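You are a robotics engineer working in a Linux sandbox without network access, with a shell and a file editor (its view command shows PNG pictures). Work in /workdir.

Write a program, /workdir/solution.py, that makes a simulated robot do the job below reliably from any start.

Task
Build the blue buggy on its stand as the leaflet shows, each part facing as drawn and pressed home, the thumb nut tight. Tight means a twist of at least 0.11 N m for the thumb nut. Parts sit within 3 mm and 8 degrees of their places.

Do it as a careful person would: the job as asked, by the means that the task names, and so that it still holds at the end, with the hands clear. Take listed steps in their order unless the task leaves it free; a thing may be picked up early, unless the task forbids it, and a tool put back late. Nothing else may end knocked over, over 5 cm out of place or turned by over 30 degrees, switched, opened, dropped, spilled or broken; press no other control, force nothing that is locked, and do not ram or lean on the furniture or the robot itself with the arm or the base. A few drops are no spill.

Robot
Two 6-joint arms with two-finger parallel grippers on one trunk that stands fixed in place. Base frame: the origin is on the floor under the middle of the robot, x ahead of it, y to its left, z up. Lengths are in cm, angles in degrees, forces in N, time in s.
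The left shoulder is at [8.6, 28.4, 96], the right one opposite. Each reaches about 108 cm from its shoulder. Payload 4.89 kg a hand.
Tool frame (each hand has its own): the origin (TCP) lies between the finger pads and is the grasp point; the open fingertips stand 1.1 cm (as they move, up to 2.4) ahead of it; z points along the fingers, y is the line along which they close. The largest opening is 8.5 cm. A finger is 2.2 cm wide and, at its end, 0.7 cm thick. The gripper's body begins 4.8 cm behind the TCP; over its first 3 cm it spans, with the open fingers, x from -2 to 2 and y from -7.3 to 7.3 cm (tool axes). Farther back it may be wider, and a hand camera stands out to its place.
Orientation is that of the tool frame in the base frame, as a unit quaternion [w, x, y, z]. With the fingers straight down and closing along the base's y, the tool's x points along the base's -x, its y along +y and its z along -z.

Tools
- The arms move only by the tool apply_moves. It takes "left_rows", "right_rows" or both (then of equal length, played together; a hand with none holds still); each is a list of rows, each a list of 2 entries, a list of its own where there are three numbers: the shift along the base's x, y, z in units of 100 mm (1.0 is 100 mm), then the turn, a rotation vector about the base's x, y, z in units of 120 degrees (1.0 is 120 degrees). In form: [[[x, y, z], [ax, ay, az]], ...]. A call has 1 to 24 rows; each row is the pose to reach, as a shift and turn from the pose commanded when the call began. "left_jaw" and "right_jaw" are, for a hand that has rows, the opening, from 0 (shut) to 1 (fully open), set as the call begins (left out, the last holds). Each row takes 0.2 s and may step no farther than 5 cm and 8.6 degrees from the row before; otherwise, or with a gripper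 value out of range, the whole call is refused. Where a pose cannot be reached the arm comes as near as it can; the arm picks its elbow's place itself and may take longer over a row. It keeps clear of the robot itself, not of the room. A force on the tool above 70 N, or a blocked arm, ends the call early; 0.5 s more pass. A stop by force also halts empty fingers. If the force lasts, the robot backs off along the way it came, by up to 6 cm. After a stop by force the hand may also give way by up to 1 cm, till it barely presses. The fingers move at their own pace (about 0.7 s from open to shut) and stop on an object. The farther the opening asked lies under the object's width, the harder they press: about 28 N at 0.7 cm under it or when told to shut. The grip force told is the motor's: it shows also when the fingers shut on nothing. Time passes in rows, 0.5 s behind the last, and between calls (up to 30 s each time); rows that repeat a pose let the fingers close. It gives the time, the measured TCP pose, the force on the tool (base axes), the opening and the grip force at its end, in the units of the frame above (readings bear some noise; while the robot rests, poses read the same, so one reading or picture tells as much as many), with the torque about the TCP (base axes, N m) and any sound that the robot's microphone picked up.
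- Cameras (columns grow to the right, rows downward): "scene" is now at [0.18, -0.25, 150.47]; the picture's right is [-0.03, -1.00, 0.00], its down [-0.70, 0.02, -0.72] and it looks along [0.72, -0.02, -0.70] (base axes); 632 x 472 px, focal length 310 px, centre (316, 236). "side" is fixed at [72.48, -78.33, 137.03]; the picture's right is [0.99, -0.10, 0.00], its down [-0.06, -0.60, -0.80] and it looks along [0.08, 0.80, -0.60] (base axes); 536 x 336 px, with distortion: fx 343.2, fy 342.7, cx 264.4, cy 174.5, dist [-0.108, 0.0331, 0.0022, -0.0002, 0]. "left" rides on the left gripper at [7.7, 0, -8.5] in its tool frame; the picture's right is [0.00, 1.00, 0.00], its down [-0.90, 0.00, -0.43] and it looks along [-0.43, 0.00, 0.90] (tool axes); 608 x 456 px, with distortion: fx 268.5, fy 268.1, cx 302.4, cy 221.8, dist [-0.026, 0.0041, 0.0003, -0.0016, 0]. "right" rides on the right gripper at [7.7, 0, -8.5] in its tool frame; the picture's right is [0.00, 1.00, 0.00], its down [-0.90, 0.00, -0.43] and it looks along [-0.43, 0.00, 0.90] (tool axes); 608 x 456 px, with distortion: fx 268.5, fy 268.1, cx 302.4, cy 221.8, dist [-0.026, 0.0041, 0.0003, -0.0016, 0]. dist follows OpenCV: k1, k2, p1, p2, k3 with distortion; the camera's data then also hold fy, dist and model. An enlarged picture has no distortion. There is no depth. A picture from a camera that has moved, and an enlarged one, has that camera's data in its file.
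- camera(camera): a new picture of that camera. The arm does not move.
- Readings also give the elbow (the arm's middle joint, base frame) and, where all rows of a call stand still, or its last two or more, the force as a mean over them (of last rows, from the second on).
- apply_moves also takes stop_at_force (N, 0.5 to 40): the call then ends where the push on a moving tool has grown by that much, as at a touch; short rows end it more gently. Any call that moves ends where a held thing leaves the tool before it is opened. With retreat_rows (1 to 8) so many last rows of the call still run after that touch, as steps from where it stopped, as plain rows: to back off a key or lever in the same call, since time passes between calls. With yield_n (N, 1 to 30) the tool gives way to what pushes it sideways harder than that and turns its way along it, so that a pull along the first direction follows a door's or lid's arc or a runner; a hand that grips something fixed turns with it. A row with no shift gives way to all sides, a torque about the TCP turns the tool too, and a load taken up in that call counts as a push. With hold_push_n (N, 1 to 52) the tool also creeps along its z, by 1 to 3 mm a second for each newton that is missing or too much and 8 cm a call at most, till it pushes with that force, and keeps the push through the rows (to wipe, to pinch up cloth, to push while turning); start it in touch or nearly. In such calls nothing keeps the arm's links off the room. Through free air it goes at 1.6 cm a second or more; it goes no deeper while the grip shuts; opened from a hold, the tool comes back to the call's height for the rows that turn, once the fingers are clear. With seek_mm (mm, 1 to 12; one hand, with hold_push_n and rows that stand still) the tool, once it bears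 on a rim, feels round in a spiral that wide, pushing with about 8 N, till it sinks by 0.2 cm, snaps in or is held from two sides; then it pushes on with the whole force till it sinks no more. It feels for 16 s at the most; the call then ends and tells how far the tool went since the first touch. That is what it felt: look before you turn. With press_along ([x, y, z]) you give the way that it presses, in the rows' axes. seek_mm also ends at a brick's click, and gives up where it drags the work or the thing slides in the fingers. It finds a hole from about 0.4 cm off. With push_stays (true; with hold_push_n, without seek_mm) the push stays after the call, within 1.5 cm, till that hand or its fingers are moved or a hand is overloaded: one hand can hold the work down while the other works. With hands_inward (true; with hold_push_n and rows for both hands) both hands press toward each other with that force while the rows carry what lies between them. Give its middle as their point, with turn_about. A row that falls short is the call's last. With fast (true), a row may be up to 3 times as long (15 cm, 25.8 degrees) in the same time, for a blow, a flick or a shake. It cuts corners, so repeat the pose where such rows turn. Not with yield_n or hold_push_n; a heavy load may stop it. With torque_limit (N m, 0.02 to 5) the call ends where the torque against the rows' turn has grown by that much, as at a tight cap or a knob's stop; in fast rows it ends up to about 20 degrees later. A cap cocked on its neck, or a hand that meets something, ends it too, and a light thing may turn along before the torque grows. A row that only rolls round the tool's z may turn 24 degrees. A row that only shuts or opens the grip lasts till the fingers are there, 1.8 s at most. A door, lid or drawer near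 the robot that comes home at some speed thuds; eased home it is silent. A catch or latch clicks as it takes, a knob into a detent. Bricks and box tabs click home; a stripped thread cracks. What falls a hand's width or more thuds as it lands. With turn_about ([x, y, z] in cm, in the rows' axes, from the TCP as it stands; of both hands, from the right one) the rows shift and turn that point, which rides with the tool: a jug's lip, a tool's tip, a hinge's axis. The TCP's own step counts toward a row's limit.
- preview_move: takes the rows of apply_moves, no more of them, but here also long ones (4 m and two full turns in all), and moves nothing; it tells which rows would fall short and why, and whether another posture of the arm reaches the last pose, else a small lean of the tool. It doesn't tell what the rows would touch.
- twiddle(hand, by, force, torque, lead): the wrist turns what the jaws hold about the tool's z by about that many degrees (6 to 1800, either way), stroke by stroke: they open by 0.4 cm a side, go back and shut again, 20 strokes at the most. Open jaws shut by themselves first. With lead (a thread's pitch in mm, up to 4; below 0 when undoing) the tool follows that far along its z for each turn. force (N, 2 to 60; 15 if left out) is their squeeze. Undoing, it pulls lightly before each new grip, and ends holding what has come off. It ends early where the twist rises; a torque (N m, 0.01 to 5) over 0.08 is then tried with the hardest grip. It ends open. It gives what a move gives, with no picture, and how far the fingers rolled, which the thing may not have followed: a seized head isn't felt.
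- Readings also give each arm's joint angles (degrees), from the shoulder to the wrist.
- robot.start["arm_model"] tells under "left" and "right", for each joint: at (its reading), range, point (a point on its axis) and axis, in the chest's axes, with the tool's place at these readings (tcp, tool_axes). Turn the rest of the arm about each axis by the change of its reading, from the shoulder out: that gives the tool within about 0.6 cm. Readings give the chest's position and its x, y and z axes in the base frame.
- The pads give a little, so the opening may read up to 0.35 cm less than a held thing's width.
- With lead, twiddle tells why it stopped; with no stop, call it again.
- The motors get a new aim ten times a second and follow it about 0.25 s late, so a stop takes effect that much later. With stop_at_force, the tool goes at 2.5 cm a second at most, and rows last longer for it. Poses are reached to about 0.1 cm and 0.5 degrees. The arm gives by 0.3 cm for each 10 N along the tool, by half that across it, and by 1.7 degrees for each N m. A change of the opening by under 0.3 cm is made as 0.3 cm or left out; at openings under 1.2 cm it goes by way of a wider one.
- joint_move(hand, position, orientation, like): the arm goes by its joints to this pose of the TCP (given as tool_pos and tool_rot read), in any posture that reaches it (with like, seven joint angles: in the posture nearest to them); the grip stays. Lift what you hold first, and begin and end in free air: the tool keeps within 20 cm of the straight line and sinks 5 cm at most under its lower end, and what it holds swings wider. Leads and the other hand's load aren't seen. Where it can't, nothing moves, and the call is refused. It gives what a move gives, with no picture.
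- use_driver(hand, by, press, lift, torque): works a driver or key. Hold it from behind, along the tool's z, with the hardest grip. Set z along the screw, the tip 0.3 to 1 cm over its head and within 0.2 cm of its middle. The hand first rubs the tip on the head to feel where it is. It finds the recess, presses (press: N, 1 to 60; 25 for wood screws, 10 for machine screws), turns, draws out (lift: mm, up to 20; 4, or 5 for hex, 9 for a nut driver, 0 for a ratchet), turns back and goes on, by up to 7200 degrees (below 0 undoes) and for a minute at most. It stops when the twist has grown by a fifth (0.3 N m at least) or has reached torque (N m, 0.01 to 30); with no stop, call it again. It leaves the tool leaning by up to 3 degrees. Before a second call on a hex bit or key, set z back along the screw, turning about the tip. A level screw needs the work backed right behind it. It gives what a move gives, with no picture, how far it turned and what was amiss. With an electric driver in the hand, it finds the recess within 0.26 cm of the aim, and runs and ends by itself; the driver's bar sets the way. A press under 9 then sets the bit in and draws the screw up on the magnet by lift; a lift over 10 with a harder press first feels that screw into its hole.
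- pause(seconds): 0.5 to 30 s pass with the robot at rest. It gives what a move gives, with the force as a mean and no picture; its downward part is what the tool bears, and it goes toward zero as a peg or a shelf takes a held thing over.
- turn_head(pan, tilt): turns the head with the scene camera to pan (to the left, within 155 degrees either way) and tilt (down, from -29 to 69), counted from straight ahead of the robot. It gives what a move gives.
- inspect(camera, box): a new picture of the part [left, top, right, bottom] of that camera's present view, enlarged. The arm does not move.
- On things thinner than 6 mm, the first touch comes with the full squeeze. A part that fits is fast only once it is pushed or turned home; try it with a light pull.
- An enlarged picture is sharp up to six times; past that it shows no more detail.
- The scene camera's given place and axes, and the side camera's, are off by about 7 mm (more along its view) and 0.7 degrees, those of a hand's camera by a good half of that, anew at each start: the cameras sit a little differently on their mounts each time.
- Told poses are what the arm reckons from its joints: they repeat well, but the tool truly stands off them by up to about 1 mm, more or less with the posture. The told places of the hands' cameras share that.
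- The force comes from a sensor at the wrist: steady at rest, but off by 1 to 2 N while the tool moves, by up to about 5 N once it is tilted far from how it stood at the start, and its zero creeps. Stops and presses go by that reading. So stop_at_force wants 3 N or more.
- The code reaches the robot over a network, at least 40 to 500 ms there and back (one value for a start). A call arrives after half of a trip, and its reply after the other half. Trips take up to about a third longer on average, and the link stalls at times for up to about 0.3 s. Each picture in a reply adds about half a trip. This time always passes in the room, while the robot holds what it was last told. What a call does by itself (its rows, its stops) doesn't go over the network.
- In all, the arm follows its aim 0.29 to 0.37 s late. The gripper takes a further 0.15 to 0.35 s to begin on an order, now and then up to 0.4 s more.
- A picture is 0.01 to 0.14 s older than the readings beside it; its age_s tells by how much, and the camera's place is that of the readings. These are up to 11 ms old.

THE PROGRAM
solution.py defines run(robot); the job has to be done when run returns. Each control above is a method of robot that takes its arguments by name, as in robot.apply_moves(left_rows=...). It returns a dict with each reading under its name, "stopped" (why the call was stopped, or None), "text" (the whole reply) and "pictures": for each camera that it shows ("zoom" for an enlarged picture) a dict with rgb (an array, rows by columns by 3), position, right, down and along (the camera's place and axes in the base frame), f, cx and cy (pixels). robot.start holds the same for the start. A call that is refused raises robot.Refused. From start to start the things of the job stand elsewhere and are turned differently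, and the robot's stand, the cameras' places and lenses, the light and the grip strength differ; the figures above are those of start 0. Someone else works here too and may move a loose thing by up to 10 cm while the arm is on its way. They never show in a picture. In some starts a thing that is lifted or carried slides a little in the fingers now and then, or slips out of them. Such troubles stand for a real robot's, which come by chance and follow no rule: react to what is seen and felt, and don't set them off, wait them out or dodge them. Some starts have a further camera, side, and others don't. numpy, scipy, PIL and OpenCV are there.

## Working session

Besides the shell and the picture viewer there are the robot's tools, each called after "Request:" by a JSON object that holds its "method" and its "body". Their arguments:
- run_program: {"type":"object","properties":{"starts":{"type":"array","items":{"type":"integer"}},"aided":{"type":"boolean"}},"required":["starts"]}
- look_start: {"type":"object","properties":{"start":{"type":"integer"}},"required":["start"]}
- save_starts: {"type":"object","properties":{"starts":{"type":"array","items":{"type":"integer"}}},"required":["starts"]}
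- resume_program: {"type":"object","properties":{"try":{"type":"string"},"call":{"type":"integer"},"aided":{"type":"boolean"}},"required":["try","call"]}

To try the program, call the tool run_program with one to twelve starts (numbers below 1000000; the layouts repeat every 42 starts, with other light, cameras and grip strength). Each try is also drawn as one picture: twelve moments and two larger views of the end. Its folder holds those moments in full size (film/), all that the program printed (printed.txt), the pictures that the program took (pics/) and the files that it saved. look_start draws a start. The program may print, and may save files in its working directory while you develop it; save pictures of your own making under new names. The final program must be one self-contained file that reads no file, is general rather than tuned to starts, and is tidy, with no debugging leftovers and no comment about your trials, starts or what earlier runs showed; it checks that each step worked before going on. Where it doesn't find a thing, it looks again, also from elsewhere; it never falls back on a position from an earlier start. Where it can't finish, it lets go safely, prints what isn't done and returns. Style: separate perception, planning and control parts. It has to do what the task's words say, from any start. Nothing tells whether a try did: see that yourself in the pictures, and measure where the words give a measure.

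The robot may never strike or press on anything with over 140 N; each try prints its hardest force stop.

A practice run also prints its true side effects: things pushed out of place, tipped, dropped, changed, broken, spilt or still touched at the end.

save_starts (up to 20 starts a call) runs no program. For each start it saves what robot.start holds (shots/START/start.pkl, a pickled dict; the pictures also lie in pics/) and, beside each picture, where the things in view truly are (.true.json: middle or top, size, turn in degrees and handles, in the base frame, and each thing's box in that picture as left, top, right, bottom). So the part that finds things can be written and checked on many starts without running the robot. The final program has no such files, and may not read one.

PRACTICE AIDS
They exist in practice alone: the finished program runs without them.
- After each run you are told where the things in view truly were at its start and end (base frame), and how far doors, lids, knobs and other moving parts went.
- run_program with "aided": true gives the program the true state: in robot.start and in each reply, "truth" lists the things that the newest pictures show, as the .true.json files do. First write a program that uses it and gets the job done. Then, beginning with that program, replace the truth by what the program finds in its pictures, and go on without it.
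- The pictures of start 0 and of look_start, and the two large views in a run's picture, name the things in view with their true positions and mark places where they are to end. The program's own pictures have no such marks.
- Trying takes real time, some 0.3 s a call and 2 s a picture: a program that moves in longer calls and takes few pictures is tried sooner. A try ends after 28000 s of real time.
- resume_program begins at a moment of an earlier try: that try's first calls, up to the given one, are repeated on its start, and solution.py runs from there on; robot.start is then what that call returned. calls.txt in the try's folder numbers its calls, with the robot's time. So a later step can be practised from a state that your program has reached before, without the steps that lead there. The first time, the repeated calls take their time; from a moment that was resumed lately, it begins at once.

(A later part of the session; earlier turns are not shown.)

```bash
cd /workdir && ls && wc -l src/*.py && ls runs | tail -30
```

```text
dev
pics
runs
shots
solution.py
src
start0
stats.py
v.png
v1.png
v2.png
v3.png
    18 src/00_head.py
   272 src/05_geometry.py
   397 src/10_kit.py
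   203 src/20_views.py
   188 src/22_search.py
   314 src/24_world.py
   152 src/30_kinematics.py
   358 src/32_grasps.py
   101 src/34_routes.py
   233 src/40_control.py
   181 src/50_scout.py
   380 src/52_build.py
  2797 total
019_start14
019_start2
019_start4
019_start5
019_start6
019_start9
020_start15
020_start16
020_start17
020_start18
020_start19
020_start20
020_start21
020_start22
020_start23
020_start24
020_start25
020_start9
021_start16
021_start20
021_start22
021_start26
021_start27
021_start42
021_start43
021_start45
021_start49
021_start50
021_start53
021_start61
```

```bash
cd /workdir && cat src/52_build.py
```

```text
class Carrier:
    """Takes parts up, watches how they sit in the fingers, and lays them down."""

    def __init__(self, world, arms, planner):
        self.world, self.arms, self.planner = world, arms, planner
        self.taken_from = None

    def pick(self, part):
        """Gives the hand that holds the part.

        One that the hand's camera can't see from there is taken only if it has just been found.
        """
        pick = self.planner.pick(part)
        if pick is None:
            self.nudge(part)
            raise Setback("the fingers can't get at it")
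        hand, part.pose = self.arms.hands[pick.side], pick.twin
        tool = part.pose @ pick.hold.poses
        out = way_out(tool)
        self.arms.travel(hand, shifted(tool, CLEARANCE * out), pick.opening)
        view = hand.look(part.middle, part.shape.radius + 1.5)
        fit = judge([view], part.shape, part.pose, 0.3, belief(part.pose, 0.1, 2),
                    self.world.things(part))
        if not (part.doubtful if fit.hidden else fit.edges > 0.45):
            raise Setback("it doesn't show where it was")
        if not fit.hidden:
            part.pose, tool = fit.pose, fit.pose @ pick.hold.poses
        self.planner.failures.append(tool)
        hand.glide(shifted(tool, 2.4 * out))
        if hand.feel(tool) > 0.2:
            raise Setback('the fingers met something on their way down')
        hand.set_gap(0)
        if not -0.45 < hand.gap - pick.hold.widths < 0.25:
            hand.set_gap(pick.opening)
            raise Setback('the fingers shut on something of another width')
        aside = self.planner.way_clear(part, tool, pick.hold.widths)
        hand.load, hand.grip, self.taken_from = part, inverse(pick.hold.poses), shifted(tool, aside)
        if aside.any():
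            hand.glide(shifted(self.taken_from, 0.3 * Z))
        hand.glide(shifted(self.taken_from, CLEARANCE * out))
        if not fit.hidden:
            self.see_load(hand)
        self.planner.failures.pop()
        return hand

    def nudge(self, part):
        """Pushes a part to where the fingers can get at it, if there is a way to."""
        push = self.planner.nudge(part)
        if push is not None:
            hand, way = self.arms.hands[push.side], unit(push.stroke)
            self.planner.failures.append(push.tool)
            self.arms.travel(hand, shifted(push.tool, CLEARANCE * Z), 0)
            if hand.feel(push.tool) < 0.2:
                left = hand.feel(shifted(push.tool, push.stroke), 4, 0.25)
                part.pose = shifted(part.pose, (push.outcomes[0] - part.pose)[:3, 3] *
                                    max(1 - left / NUDGE, 0))
                part.blocked_ways += (way,) * int(left > 0.5)
                hand.glide(shifted(hand.pose, -0.2 * way))
            self.lift_off(hand)

    def see_load(self, hand, view=None):
        """Measures how the part sits in the fingers; gives whether it has sunk in them."""
        part = hand.load
        part.pose = hand.pose @ hand.grip
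        view = view or hand.look(part.middle, part.shape.radius + 1.5)
        fit = find_in_hand(view, part, hand.pose, hand.grip, self.world.things(part))
        if fit.edges < 0.5 or hand.gap < hand.EMPTY:
            raise Setback("it doesn't show in the fingers")
        before, part.pose = part.pose, fit.pose
        if not part.unread:
            read_mark([view], part, self.world)
        hand.grip = inverse(hand.pose) @ part.pose
        shift = part.middle - apply(before, part.shape.middle)
        turned = apart(before, part.kind.nearest_twin(part.pose, before))[1] > 6
        if turned or norm(np.cross(shift, way_out(hand.pose))) > 0.3:
            raise Setback('it has shifted in the fingers')
        return norm(shift) > 0.25

    def carry(self, hand):
        """Brings the held part before its next place; gives its pose there, and if that's its slot."""
        part = hand.load
        for _ in range(5):
            place = self.planner.place(hand.side, part, hand.grip, hand.gap)
            if place is None:
                break
            where, in_slot = place
            back = -self.world.way_in(part) * part.slot.hover if in_slot else 2 * Z
            self.arms.travel(hand, shifted(where, back) @ inverse(hand.grip))
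            if not self.see_load(hand):
                return place
        self.planner.failures.append(self.taken_from)
        raise Setback('it sits badly in the fingers')

    def lay_down(self, hand, where):
        tool = where @ inverse(hand.grip)
        hand.glide(shifted(tool, Z))
        hand.feel(tool, 3, 0.15)
        hand.load.regrasps += 1
        self.planner.failures.append(tool)
        self.release(hand)

    def release(self, hand):
        part, hand.load = hand.load, None
        part.pose = hand.pose @ hand.grip
        hand.set_gap(hand.gap + 2 * SWEEP + 0.2)
        self.lift_off(hand)

    def lift_off(self, hand):
        hand.glide(shifted(hand.pose, CLEARANCE * way_out(hand.pose)))

    def put_back(self, hand):
        """Returns what a hand holds to where it was taken from; notes where a lost part fell."""
        part = hand.load
        hand.set_gap(0)
        if hand.gap < hand.EMPTY:
            hand.load, part.pose = None, hand.pose @ hand.grip
            drop = part.middle[2] - self.world.floor_under(part.middle) - 1
            part.pose = shifted(part.pose, -drop * Z)
            return
        self.arms.travel(hand, shifted(self.taken_from, CLEARANCE * way_out(self.taken_from)))
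        hand.feel(self.taken_from, 3, 0.2)
        self.release(hand)


class Fitter:
    """Puts held parts into their slots, drives them home and checks them."""

    SEATING_FORCE, SNAP_FORCES = 10, (12, 16, 20, 25, 32)
    NUT_TORQUE = 0.17
    SUNK_BESIDE = -0.25  # A part that sinks so far past home with no snap is beside its socket.

    def __init__(self, link, world, arms, planner, scout, carrier):
        self.link, self.world, self.arms = link, world, arms
        self.planner, self.scout, self.carrier = planner, scout, carrier
        self.backing = None

    def insert(self, hand, where):
        """Feels the held part into its slot, drives it home and lets go of it."""
        part, slot = hand.load, hand.load.slot
        place, snaps = inverse(self.world.chassis.pose) @ where, self.link.snaps
        if slot.sideways:
            self._back_up(hand, part)
        allowance = np.zeros(3)
        for width in (2, 3, 4, 5):
            chassis, way = self._line_up(hand, place), self.world.way_in(part)
            home = shifted(chassis @ place @ inverse(hand.grip), allowance)
            if self._enter(hand, home, way, width) or self.link.snaps > snaps:
                if slot.pitch:
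                    hand.load, part.pose = None, hand.pose @ hand.grip
                    return self._tighten(hand, part)
                self._drive(hand, part, home, snaps)
                if part.fast and slot.snaps or self._has_entered(hand, chassis):
                    return self.carrier.release(hand)
            astray = shifted(hand.pose, way * hand.short_of(home, way)) - home
            if hand.short_of(home, way) < self.SUNK_BESIDE:
                allowance -= np.clip(astray[:3, 3], -0.15, 0.15)
            hand.glide(shifted(hand.pose, -way * (slot.hover - hand.short_of(home, way))))
        self.planner.failures.append(home)
        raise Setback("it doesn't go in")

    def _enter(self, hand, home, way, width):
        """Feels the held part into the mouth of its slot; gives whether it has gone in."""
        slot = hand.load.slot
        hand.glide(shifted(home, -way * (slot.depth + slot.lead_in + 0.3)))
        hand.feel(home, 4, 0.12)
        print(slot.name, 'left', hand.short_of(home, way))  #DEV
        if hand.short_of(home, way) > min(slot.bite + 0.15, slot.mouth):
            hand.push(way, hand.short_of(home, way) + 0.2, 8)
            print(slot.name, 'left after push', hand.short_of(home, way))  #DEV
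        if hand.short_of(home, way) > slot.mouth:
            hand.seek(way, width)
            print(slot.name, 'left after seek', hand.short_of(home, way))  #DEV
        aside = norm(np.cross((home - hand.pose)[:3, 3], way))
        return aside < 0.5 and \
            self.SUNK_BESIDE < hand.short_of(home, way) < max(slot.bite + 0.25, slot.mouth)

    def _line_up(self, hand, place):
        """Measures the held part and the chassis in one picture; gives the chassis' pose."""
        part, world = hand.load, self.world
        for _ in range(3):
            view = hand.look(apply(world.chassis.pose @ place, part.shape.middle),
                             part.shape.radius + 3.5)
            self.carrier.see_load(hand, view)
            chassis = judge([view], CHASSIS, world.chassis.pose, 0.3,
                            belief(world.chassis.pose, 0.15, 0.3), world.things(world.chassis), 1200)
            if chassis.edges < 0.42 and chassis.seen > 40:
                world.chassis.doubtful = True
                raise Setback("the chassis isn't where it was")
            hover = shifted(chassis.pose @ place, -world.way_in(part) * part.slot.hover)
            if apart(part.pose, hover)[0] < 0.3 and apart(part.pose, hover)[1] < 3:
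                break
            hand.glide(hover @ inverse(hand.grip))
        return chassis.pose

    def _has_entered(self, hand, chassis):
        part = hand.load
        view = hand.look(apply(hand.pose @ hand.grip, part.shape.middle), part.shape.radius + 2)
        fit = find_in_hand(view, part, hand.pose, hand.grip, self.world.things(part))
        if fit.confirmed:
            hand.grip = inverse(hand.pose) @ fit.pose
        short, aside, _ = misfit(part, chassis, hand.pose @ hand.grip)
        return self.SUNK_BESIDE < short < part.slot.mouth + 0.05 and aside < 0.45

    def _drive(self, hand, part, home, snaps):
        """Presses a part home, harder and harder till a snap is heard, if it's one that snaps."""
        way = self.world.way_in(part)

        def press(force):
            pushes = [(hand, way, max(hand.short_of(home, way), 0))]
            self.arms.press(pushes + [(self.backing, -way, 0)] if self.backing else pushes, force)
            print(part.slot.name, 'force', force, self.link.snaps > snaps or not part.slot.snaps, 'left', hand.short_of(home, way))  #DEV
            return hand.short_of(home, way)

        for force in self.SNAP_FORCES if part.slot.snaps else [self.SEATING_FORCE]:
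            short = press(force)
            part.fast = self.link.snaps > snaps or not part.slot.snaps
            if part.fast and short > 0.1:
                press(force)
            if part.fast or short < -0.7:
                return

    def _tighten(self, hand, part):
        """Screws on the nut that the fingers stand round."""
        for _ in range(6):
            part.fast = hand.screw(1800, part.slot.pitch, self.NUT_TORQUE)
            if part.fast:
                break
        self.carrier.lift_off(hand)

    def _back_up(self, hand, part):
        """Sets the other hand's fingertips against the far end of the axle that takes a push."""
        way, hub = self.world.way_in(part), self.world.goal(part)[:3, 3]
        on_axle = [p for p in self.world.parts if p.fitted and p.kind in (MOTOR, WHEEL)]
        far = max(on_axle, key=lambda p: (p.pose[:3, 3] - hub) @ way)
        helper = self.arms.other(hand)
        plan = self.planner.touch(far, np.zeros(3), -way, [helper.side])
        if plan is None:
            raise Setback("the other hand can't back it up")
        self.arms.join(helper, shifted(plan[1], 1.5 * way), 0)
        self.backing = helper
        helper.feel(shifted(plan[1], -0.1 * way), 3, 0.1)

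    def withdraw(self):
        """Takes a backing hand off the buggy."""
        if self.backing:
            helper, self.backing = self.backing, None
            helper.glide(shifted(helper.pose, 2 * SIDES[helper.side] * self.world.chassis.pose[:3, 1]))
            self.arms.park(helper)

    def check(self, part):
        """Looks whether a part is home; where it's nearly so, drives it on and looks again."""
        for tries_left in (2, 1, 0):
            self.withdraw()
            short, aside, degrees = self.scout.inspect(part)
            if aside > 0.4 or short > part.slot.depth + 0.3 or degrees > 15:
                part.fast = False
                raise Setback("it isn't in its place")
            if short < 0.17 and degrees < 5 and part.fast or \
                    not tries_left and np.hypot(short, aside) < 0.25 and degrees < 7:
                part.fitted = True
                return
            if tries_left:
                (self._retighten if part.slot.pitch else self._press)(part)
        raise Setback("it doesn't go home")

    def _press(self, part):
        """Presses on a part with the shut fingertips."""
        way, snaps = self.world.way_in(part), self.link.snaps
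        sides = [part.slot.side] if part.slot.sideways else list(SIDES)
        was_fast = part.fast
        for point in part.kind.press_points:
            plan = self.planner.touch(part, np.array(point), way, sides)
            if plan is not None:
                hand, tool = self.arms.hands[plan[0]], plan[1]
                self.arms.travel(hand, shifted(tool, -1.2 * way), 0)
                if part.slot.sideways:
                    self._back_up(hand, part)
                hand.feel(shifted(tool, 0.3 * way), 4, 0.15)
                self._drive(hand, part, shifted(tool, part.slot.bite * way), snaps)
                hand.glide(shifted(tool, -1.2 * way))
        part.fast |= was_fast

    def _retighten(self, part):
        side, tool, opening = self.planner.regrip(part)
        hand = self.arms.hands[side]
        self.arms.travel(hand, shifted(tool, 2 * Z), opening)
        if hand.feel(tool) > 0.2:
            raise Setback('the fingers met something on their way down')
        self._tighten(hand, part)


class Builder:
    """Puts the parts on, one after the other."""

    MOST_STAGES, MOST_SETBACKS = 20, 9

    def __init__(self, robot):
        link, self.world = Link(robot), World()
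        self.arms = Arms(link, self.world)
        planner = GraspPlanner(self.world, {side: h.arm for side, h in self.arms.hands.items()})
        self.scout = Scout(link, self.world, self.arms)
        self.carrier = Carrier(self.world, self.arms, planner)
        self.fitter = Fitter(link, self.world, self.arms, planner, self.scout, self.carrier)

    def install(self, part):
        setbacks = 0
        for _ in range(self.MOST_STAGES):
            try:
                self.let_go()
                self._advance(part)
            except Setback as setback:
                print(f'{part.slot.name}: {setback}')
                setbacks += 3 if isinstance(setback, Lost) else 1
            if part.fitted:
                return
            if setbacks >= self.MOST_SETBACKS:
                break
            part.doubtful = True
        raise Setback(f"the {part.slot.name} couldn't be put on")

    def _advance(self, part):
        """Takes the part one stage on: to a rest on the table, or into its slot."""
        if self.world.chassis.doubtful:
            self.scout.locate_chassis()
        if part.doubtful or part.pose is None:
            self.scout.locate(part)
        short, aside, degrees = misfit(part, self.world.chassis.pose, part.pose)
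        part.fast &= np.hypot(short, aside) < 1.5
        if not part.fast and (short > part.slot.depth - 0.1 or aside > 0.4 or degrees > 15):
            hand = self.carrier.pick(part)
            where, in_slot = self.carrier.carry(hand)
            if not in_slot:
                return self.carrier.lay_down(hand, where)
            self.fitter.insert(hand, where)
        self.fitter.check(part)

    def review(self, part):
        """Looks again whether a part sits as it should, and sees to it if it doesn't."""
        try:
            short, aside, degrees = self.scout.inspect(part)
            part.fitted = np.hypot(short, aside) < 0.27 and degrees < 7
        except Setback:
            part.fitted, part.doubtful = False, True
        if not part.fitted:
            self.install(part)

    def let_go(self):
        """Takes the hands off the buggy, and has them lay down what they hold."""
        self.fitter.withdraw()
        for hand in self.arms.hands.values():
            if hand.load:
                self.carrier.put_back(hand)


def run(robot):
    builder = Builder(robot)
    try:
        builder.scout.survey()
        for part in builder.world.parts:
            builder.install(part)
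        for part in builder.world.parts[:-1]:
            if part.slot.snaps and part.kind is not CONTROLLER:
                builder.review(part)
    except Setback as setback:
        print(f'Stopped: {setback}.')
    for step in (builder.let_go, builder.arms.park_both):
        try:
            step()
        except Setback as setback:
            print(f'While clearing the hands: {setback}.')
    missing = [part.slot.name for part in builder.world.parts if not part.fitted]
    unsure = [part.slot.name for part in builder.world.parts if part.fitted and not part.fast]
    if missing:
        print(f"Not done: {', '.join(missing)}.")
    if unsure:
        print(f"In place, but not found to snap home or come tight: {', '.join(unsure)}.")
    if not missing and not unsure:
        print('The buggy is built.')
```

```bash
cd /workdir && cat src/32_grasps.py
```

```text
SWEEP = 0.3
CLEARANCE = 3.5
MOST_TILT = 68
REGRASP_COST = 10
NUDGE = 2.5
ROOM_COSTS = np.array([np.inf, 6, 2.5, 0.7, 0, 0])


@dataclass
class Holds:
    """Ways to hold a part: the tool's poses in the part's frame, their widths and their costs."""
    poses: np.ndarray
    widths: np.ndarray
    costs: np.ndarray

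    def __getitem__(self, index):
        return Holds(self.poses[index], self.widths[index], self.costs[index])


def under_pad(points, offsets):
    """How far each (x, z) point lies within the pad, for each (x, z) place of the pad's tip."""
    across, along = np.moveaxis(points[None] - offsets[:, None], -1, 0)
    return np.minimum(PAD_HALF_WIDTH - abs(across), -along)


def pinch_holds(shape, pinch):
    """The holds by one pair of faces, from all round, that bite well and touch nothing else."""
    spans, normal = np.array(pinch.spans, float), np.eye(3)[pinch.axis]
    centre, width = spans.mean(1), np.ptp(spans[pinch.axis])
    face = np.unique(grid(*[np.linspace(*span, 9) for span in spans]) * (1 - normal), axis=0)
    face -= centre * (1 - normal)
    block = turn(X, pinch.roll)
    body = np.r_[shape.skin_points[:600], shape.outline] @ block - centre
    proud = body[abs(body @ normal) > width / 2 + 0.04]
    offsets = grid(np.arange(-3, 4) * 0.3, np.arange(-0.5, 1.3, 0.2))
    for heading in np.arange(0, 360, pinch.step):
        along = turn(normal, heading) @ np.roll(normal, 1)
        plane = np.array([np.cross(normal, along), along])
        cover = under_pad(face @ plane.T, offsets)
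        touch = np.clip(cover, 0, 0.2) + 1e-9
        bite, off_centre = cover.max(1), norm(touch @ face / touch.sum(1)[:, None])
        costs = pinch.cost + 6 * np.fmax(0.75 - bite, 0) + 1.5 * off_centre + 0.5 * abs(offsets[:, 0])
        tools = offsets - [0, fingertip(width)]
        fine = (bite > 0.25) & (tools[:, 1] - (body @ along).min() < 4.4) & \
            ~np.any(under_pad(proud @ plane.T, offsets) > -0.12, axis=1)
        for s in BOTH:
            poses = pose(centre + tools[fine] @ plane, np.c_[s * plane[0], s * normal, along])
            yield pose(rot=block) @ poses, np.full(fine.sum(), width), costs[fine]


@lru_cache(None)
def holds_of(kind):
    found = [holds for pinch in kind.pinches for holds in pinch_holds(kind.shape, pinch)]
    return Holds(*map(np.concatenate, zip(*found)))


def tilt(tools):
    return angle(tools[..., :3, 2], -Z)


def way_out(tools):
    """The most upright direction in which the pads slide off what they hold."""
    closing = tools[..., :3, 1]
    return unit(Z - closing * closing[..., 2:])


def leaning(tools):
    """The cost of a tool's tilt, and of closing the fingers along a slope."""
    tilts, slopes = tilt(tools), abs(90 - angle(tools[..., :3, 1], Z))
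    return np.where(tilts < MOST_TILT, (tilts / 45) ** 4 + (slopes / 30) ** 2, np.inf)


def crowding(room, tools, widths):
    """The cost of too little room round the open fingers and the hand."""
    costs = np.zeros(len(tools))
    for width in np.unique(widths):
        these = np.flatnonzero(widths == width)
        fingers, hand = gripper_points(width, SWEEP)
        kept = room(tools[these], fingers)
        free = these[kept > 0]
        kept[kept > 0] = np.minimum(kept[kept > 0], np.fmax(room(tools[free], hand) - 1, 0))
        costs[these] = ROOM_COSTS[kept]
    return costs


def rest_pose(shape, up):
    """The shape's pose on the floor z = 0, with its middle over the origin."""
    rot = shortest_turn(up, Z)
    return pose(np.r_[-(rot @ shape.middle)[:2], -(shape.outline @ rot[2]).min()], rot)


def yard(shape):
    """Points just over the floor on which a shape and the fingers round it stand."""
    reach = np.array([0, 0.3, 0.6, 1]) * (shape.radius + 1.5)
    return (reach[:, None, None] * (turn(Z, np.arange(0, 360, 20)) @ X)).reshape(-1, 3) + 0.4 * Z


def least_over_twins(kind, where, holds, cost_of):
    """For each hold, its least cost over the twins of a part's pose, and that twin."""
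    twins = kind.twins(where)
    costs = np.array([cost_of(twin @ holds.poses, holds.widths) for twin in twins])
    return costs.min(0), twins[costs.argmin(0)]


def on_bare_table(tools, widths):
    """The cost of tool poses over a floor z = 0 with nothing else about."""
    def room(poses, points):
        lowest = (poses[:, 2, :3].astype('f') @ points.T.astype('f')).min(1, initial=np.inf)
        return np.searchsorted(Relief.MARGINS, lowest + poses[:, 2, 3])

    costs = leaning(tools)
    able = np.isfinite(costs)
    costs[able] += crowding(room, tools[able], widths[able])
    return costs


def rest_costs(kind, holds):
    """For each of a part's rests and each hold, the cost of standing the hand there."""
    return np.array([least_over_twins(kind, rest_pose(kind.shape, up), holds, on_bare_table)[0]
                     for up in kind.rests])


@lru_cache(None)
def usual_rest_costs(kind):
    return rest_costs(kind, holds_of(kind))


@dataclass
class Pick:
    """How to take a part: with which hand, by which hold, and from which twin of its pose."""
    cost: float
    side: str
    hold: Holds
    twin: np.ndarray
    opening: float = 0.0


@dataclass
class Push:
    """A stroke of the shut fingers, and the poses that a part may get from one or more such."""
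    cost: float
    side: str
    tool: np.ndarray
    stroke: np.ndarray
    outcomes: list


class GraspPlanner:
    """Chooses holds that bring a part to its slot, by way of rests on the table if need be."""

    def __init__(self, world, arms):
        self.world, self.arms = world, arms
        self.failures = []

    def stance(self, side, relief, tools, widths):
        """The cost of standing an arm with its fingers round a part at each tool pose."""
        arm, costs = self.arms[side], leaning(tools)
        able = np.flatnonzero(np.isfinite(costs))
        joints = arm.solve(tools[able])
        lifted = arm.solve(shifted(tools[able], CLEARANCE * Z))
        costs[able] += (arm.strain(joints) + arm.strain(lifted)) * 0.7
        able, joints = able[np.isfinite(costs[able])], joints[np.isfinite(costs[able])]
        costs[able[~relief.admits(arm, joints)]] = np.inf
        costs[able] += crowding(relief.room, tools[able], widths[able])
        for share in (0.33, 0.67, 1):
            sloping = np.flatnonzero(np.isfinite(costs) & (abs(tools[:, 2, 1]) > 0.08))
            above = shifted(tools[sloping], share * CLEARANCE * way_out(tools[sloping]))
            costs[sloping] += crowding(relief.room, above, widths[sloping]) / 2
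        for failed in self.failures:
            alike = (tools[:, :3, :3] * failed[:3, :3]).sum((1, 2)) > 2.93
            costs += 4 * (alike & (norm(tools[:, :3, 3] - failed[:3, 3]) < 2))
        return costs

    def fitting(self, side, relief, part, holds):
        """For each hold, the cost of putting the part in with it, and the twin of the goal.

        Beyond the stance, it counts that the tool pushes upright and the camera looks from above.
        """
        def cost_of(tools, widths):
            low_sight = np.fmax(angle(tools[:, :3, :3] @ TOWARD_CAMERA, Z) - 55, 0)
            return self.stance(side, relief, tools, widths) + 1.5 * (tilt(tools) / 30) ** 2 + \
                2 * (low_sight / 20) ** 2

        costs, goals = least_over_twins(part.kind, self.world.goal(part), holds, cost_of)
        if part.slot.sideways and side != part.slot.side:
            costs[:] = np.inf
        if part.slot.pitch:
            aside = norm(np.cross(holds.poses[:, :3, 3], holds.poses[:, :3, 2]))
            costs += np.where((tilt(holds.poses) < 5) & (aside < 0.25), tilt(holds.poses), np.inf)
        return costs + holds.costs, goals

    def onward(self, relief, part):
        """The cost still to come after either hand takes a part by each hold, and from each rest."""
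        holds, resting = holds_of(part.kind), usual_rest_costs(part.kind)
        held = fitting = np.array([self.fitting(side, relief, part, holds)[0] for side in self.arms])
        for _ in range(3):
            lying = (resting + holds.costs + held.min(0)).min(1) + \
                REGRASP_COST * (1 + part.regrasps / 2)
            held = np.minimum(fitting, (resting + lying[:, None]).min(0))
        return dict(zip(self.arms, held + holds.costs)), lying

    def _cheapest_pick(self, relief, part, where, ahead):
        """The best way to take a part at this pose, given the costs that lie ahead; or None."""
        holds, picks = holds_of(part.kind), []
        for side, rest_of_way in ahead.items():
            useful = np.flatnonzero(np.isfinite(rest_of_way))
            if len(useful):
                costs, twins = least_over_twins(part.kind, where, holds[useful],
                                                partial(self.stance, side, relief))
                costs += rest_of_way[useful] + 0.1 * max(-SIDES[side] * where[1, 3], 0)
                best = costs.argmin()
                picks.append(Pick(costs[best], side, holds[useful[best]], twins[best]))
        return min((p for p in picks if np.isfinite(p.cost)), key=lambda p: p.cost, default=None)

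    def pick(self, part):
        """The best way to take a part from where it lies, or None."""
        relief = Relief(self.world, part)
        pick = self._cheapest_pick(relief, part, part.pose, self.onward(relief, part)[0])
        if pick is None:
            return None
        tool, width = pick.twin @ pick.hold.poses, pick.hold.widths
        way_down = shifted(tool, np.linspace(0, CLEARANCE, 4)[:, None] * way_out(tool))
        sweeps = [sweep for sweep in (0.5, 0.75) if width + 2 * sweep <= FULL_OPENING and
                  relief.room(way_down, np.concatenate(gripper_points(width, sweep))).min() >= 2]
        pick.opening = width + 2 * max(sweeps, default=SWEEP)
        return pick

    def way_clear(self, part, tool, width):
        """The least level shift after which a gripped part rises clear of all that is near."""
        if part.middle[2] > self.world.chassis.pose[2, 3]:
            return np.zeros(3)
        relief, body = Relief(self.world, part), apply(part.pose, part.shape.skin_points[:300])
        ways = turn(Z, np.arange(0, 360, 20)) @ X
        for distance in np.arange(0, 3.1, 0.5):
            free = relief.room(pose(distance * ways + 1.8 * Z), body) >= 2
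            for share in (0.5, 1):
                low = shifted(tool, share * distance * ways + 0.3 * Z)
                free &= relief.room(low, all_gripper_points(width)) >= 1
            if free.any():
                return distance * ways[free][np.argmax(ways[free] @ ways[free].sum(0))]
        return np.zeros(3)

    def regrip(self, part):
        """A hand, a tool pose and an opening that stand the fingers round a part in its slot."""
        relief, holds = Relief(self.world, part), holds_of(part.kind)
        side, costs, goals = min(((side, *self.fitting(side, relief, part, holds))
                                  for side in self.arms), key=lambda plan: plan[1].min())
        best = costs.argmin()
        tool = part.kind.nearest_twin(part.pose, goals[best]) @ holds.poses[best]
        return side, tool, holds.widths[best] + 1.2

    def place(self, side, part, grip, gap):
        """Where a held part should go: its pose there, and whether that's its slot; or None."""
        relief = Relief(self.world, part)
        hold = Holds(inverse(grip)[None], np.array([round(gap, 1)]), np.zeros(1))
        (cost,), (goal,) = self.fitting(side, relief, part, hold)
        cost = np.inf if part.unread else cost
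        ahead, lying = self.onward(relief, part)
        by_rest = rest_costs(part.kind, hold)[:, 0] + lying
        for rest in np.argsort(by_rest):
            if by_rest[rest] < cost - 3:
                where = self._resting_place(side, relief, part, hold, rest, ahead)
                if where is not None:
                    return where, False
        return (goal, True) if np.isfinite(cost) else None

    def _resting_place(self, side, relief, part, hold, rest, ahead):
        """A free place and a heading at which the part can be laid down and taken up anew."""
        kind, holds, spots = part.kind, holds_of(part.kind), self.world.resting_places()
        flat, brink = rest_pose(kind.shape, kind.rests[rest]), self.world.edge + kind.shape.radius
        spots = spots[(relief.room(pose(spots), yard(kind.shape)) >= 3) & (spots[:, 0] > brink + 1.5)]
        if not len(spots):
            return None
        spots = np.random.default_rng(len(self.failures)).permutation(spots)[:150]
        stands = pose(spots[:, None], turn(Z, np.arange(0, 360, 15))).reshape(-1, 4, 4)

        def cost_at(places, hand, by):
            twin = least_over_twins(kind, flat, by, on_bare_table)[1][0]
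            return twin, self.stance(hand, relief, places @ twin @ by.poses[0],
                                     by.widths.repeat(len(places)))

        laid, costs = cost_at(stands, side, hold)
        costs += 4 * np.exp((brink - stands[:, 0, 3]) / 3) + \
            0.03 * abs(stands[:, 1, 3] - self.world.chassis.pose[1, 3])
        short, retakes = np.argsort(costs)[:900], []
        for taker, rest_of_way in ahead.items():
            ranked = np.argsort(usual_rest_costs(kind)[rest] + rest_of_way)[:100]
            unlike = np.unique(holds.poses[ranked, :3, :3].round(2), True, axis=0)[1]
            retakes += [cost_at(stands[short], taker, holds[[k]])[1] + rest_of_way[k]
                        for k in ranked[np.sort(unlike)[:6]]]
        costs = costs[short] + np.min(retakes, axis=0)
        return stands[short[costs.argmin()]] @ laid if np.isfinite(costs.min()) else None

    def nudge(self, part):
        """The best push that gets a part into a place or posture where it can be taken; or None."""
        relief, with_part = Relief(self.world, part), Relief(self.world)
        ahead, best = self.onward(relief, part)[0], None
        pushes = [self._push(side, relief, with_part, part, turn(Z, heading), end)
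                  for heading in range(0, 360, 20) for end in (-1, 0, 1) for side in self.arms]
        for push in sorted((p for p in pushes if np.isfinite(p.cost)), key=lambda p: p.cost)[:40]:
            if best and push.cost >= best.cost:
                break
            for where in push.outcomes:
                if self._cheapest_pick(relief, part, where, ahead):
                    break
                push.cost += 15 / len(push.outcomes)
            best = push if not best or push.cost < best.cost else best
        return best

    def _push(self, side, relief, with_part, part, frame, end):
        """The best push along a frame's x, at a part's middle, or at an end so as to turn it."""
        body, way = apply(part.pose, part.shape.skin_points[:300]), frame @ X
        foot = np.r_[part.middle[:2], body[:, 2].min()]
        body[:, 2] = np.fmax(body[:, 2], foot[2] + 0.5)
        local = (body - foot) @ frame
        lever = end * (end * local[:, 1]).max()
        rots = frame @ outlook(*grid(np.arange(0, 360, 90), (-35, -20, 0, 20, 35)).T)
        offsets = grid([-2.1], np.arange(-3, 4) * (0.1 if end else 0.4), (0.3, 0.6, 0.9))
        tips = foot + (offsets + (local[:, 0].min(), lever, 0)) @ frame.T
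        tools = pose(tips[:, None], rots).reshape(-1, 4, 4) @ pose(-fingertip(0) * Z)
        shut, stroke = np.zeros(len(tools)), way * (NUDGE + 1)
        costs = self.stance(side, with_part, tools, shut) + \
            3 * abs(offsets[:, 1:]).sum(1).repeat(len(rots))
        for share in (0.33, 0.67, 1):
            costs += self.stance(side, relief, shifted(tools, share * stroke), shut) / 3
        leverage, shares = lever / norm(local[:, :2]).max(), np.linspace(0, 1, 7)
        shift = NUDGE * way * (1 - 0.7 * abs(leverage))
        moves = pose(foot + shares[:, None] * shift, turn(Z, -50 * leverage * shares)) @ pose(-foot)
        sunk = relief.sunk(apply(moves, body), 2)
        drop = foot[2] - self.world.floor_under(foot + shift + way)
        costs += 300 * (sunk.max() - sunk[0]) + 12 * np.clip(drop, 0, 1) + \
            20 * relief.sunk(foot + shift + yard(part.shape)) + \
            10 * sum(way @ blocked > 0.8 for blocked in part.blocked_ways) + \
            abs(end) * (15 - 12 * abs(leverage))
        outcomes = [shifted(moves[-1] @ part.pose, more * shift) for more in range(1 if end else 3)]
        return Push(costs.min(), side, tools[costs.argmin()], stroke, outcomes)

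    def touch(self, part, point, way, sides):
        """A hand and a tool pose that set the shut fingertips on a part, or None.

        They meet it on the line that runs along the way through one of its points.
        """
        skin = apply(part.pose, part.shape.skin_points - point) - part.pose[:3, 3]
        reach = 0.9 if way[2] < -0.5 else 0.4
        target = apply(part.pose, point) + way * (skin[norm(np.cross(skin, way)) < reach] @ way).min()
        if way[2] < -0.5:
            rots = np.concatenate([turn(Y, -lean) @ outlook(np.arange(0, 360, 15), 0) for lean in (0, 8)])
            tips = np.array([0, 0, fingertip(0)])
        else:
            rots = np.concatenate([turn(Y, -lean) @ outlook(swing(Z, X, way), np.arange(20, 41, 5))
                                   for lean in (0, 10, 20)])
            tips = np.array([0.08 - PAD_HALF_WIDTH, 0, fingertip(0) - 0.1])
        tools, relief = pose(target - rots @ tips, rots), Relief(self.world, part)
        costs = np.array([self.stance(side, relief, tools, np.zeros(len(tools))) for side in sides])
        side, best = np.unravel_index(np.argmin(costs + tilt(tools) / 10), costs.shape)
        return (sides[side], tools[best]) if np.isfinite(costs[side, best]) else None
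```

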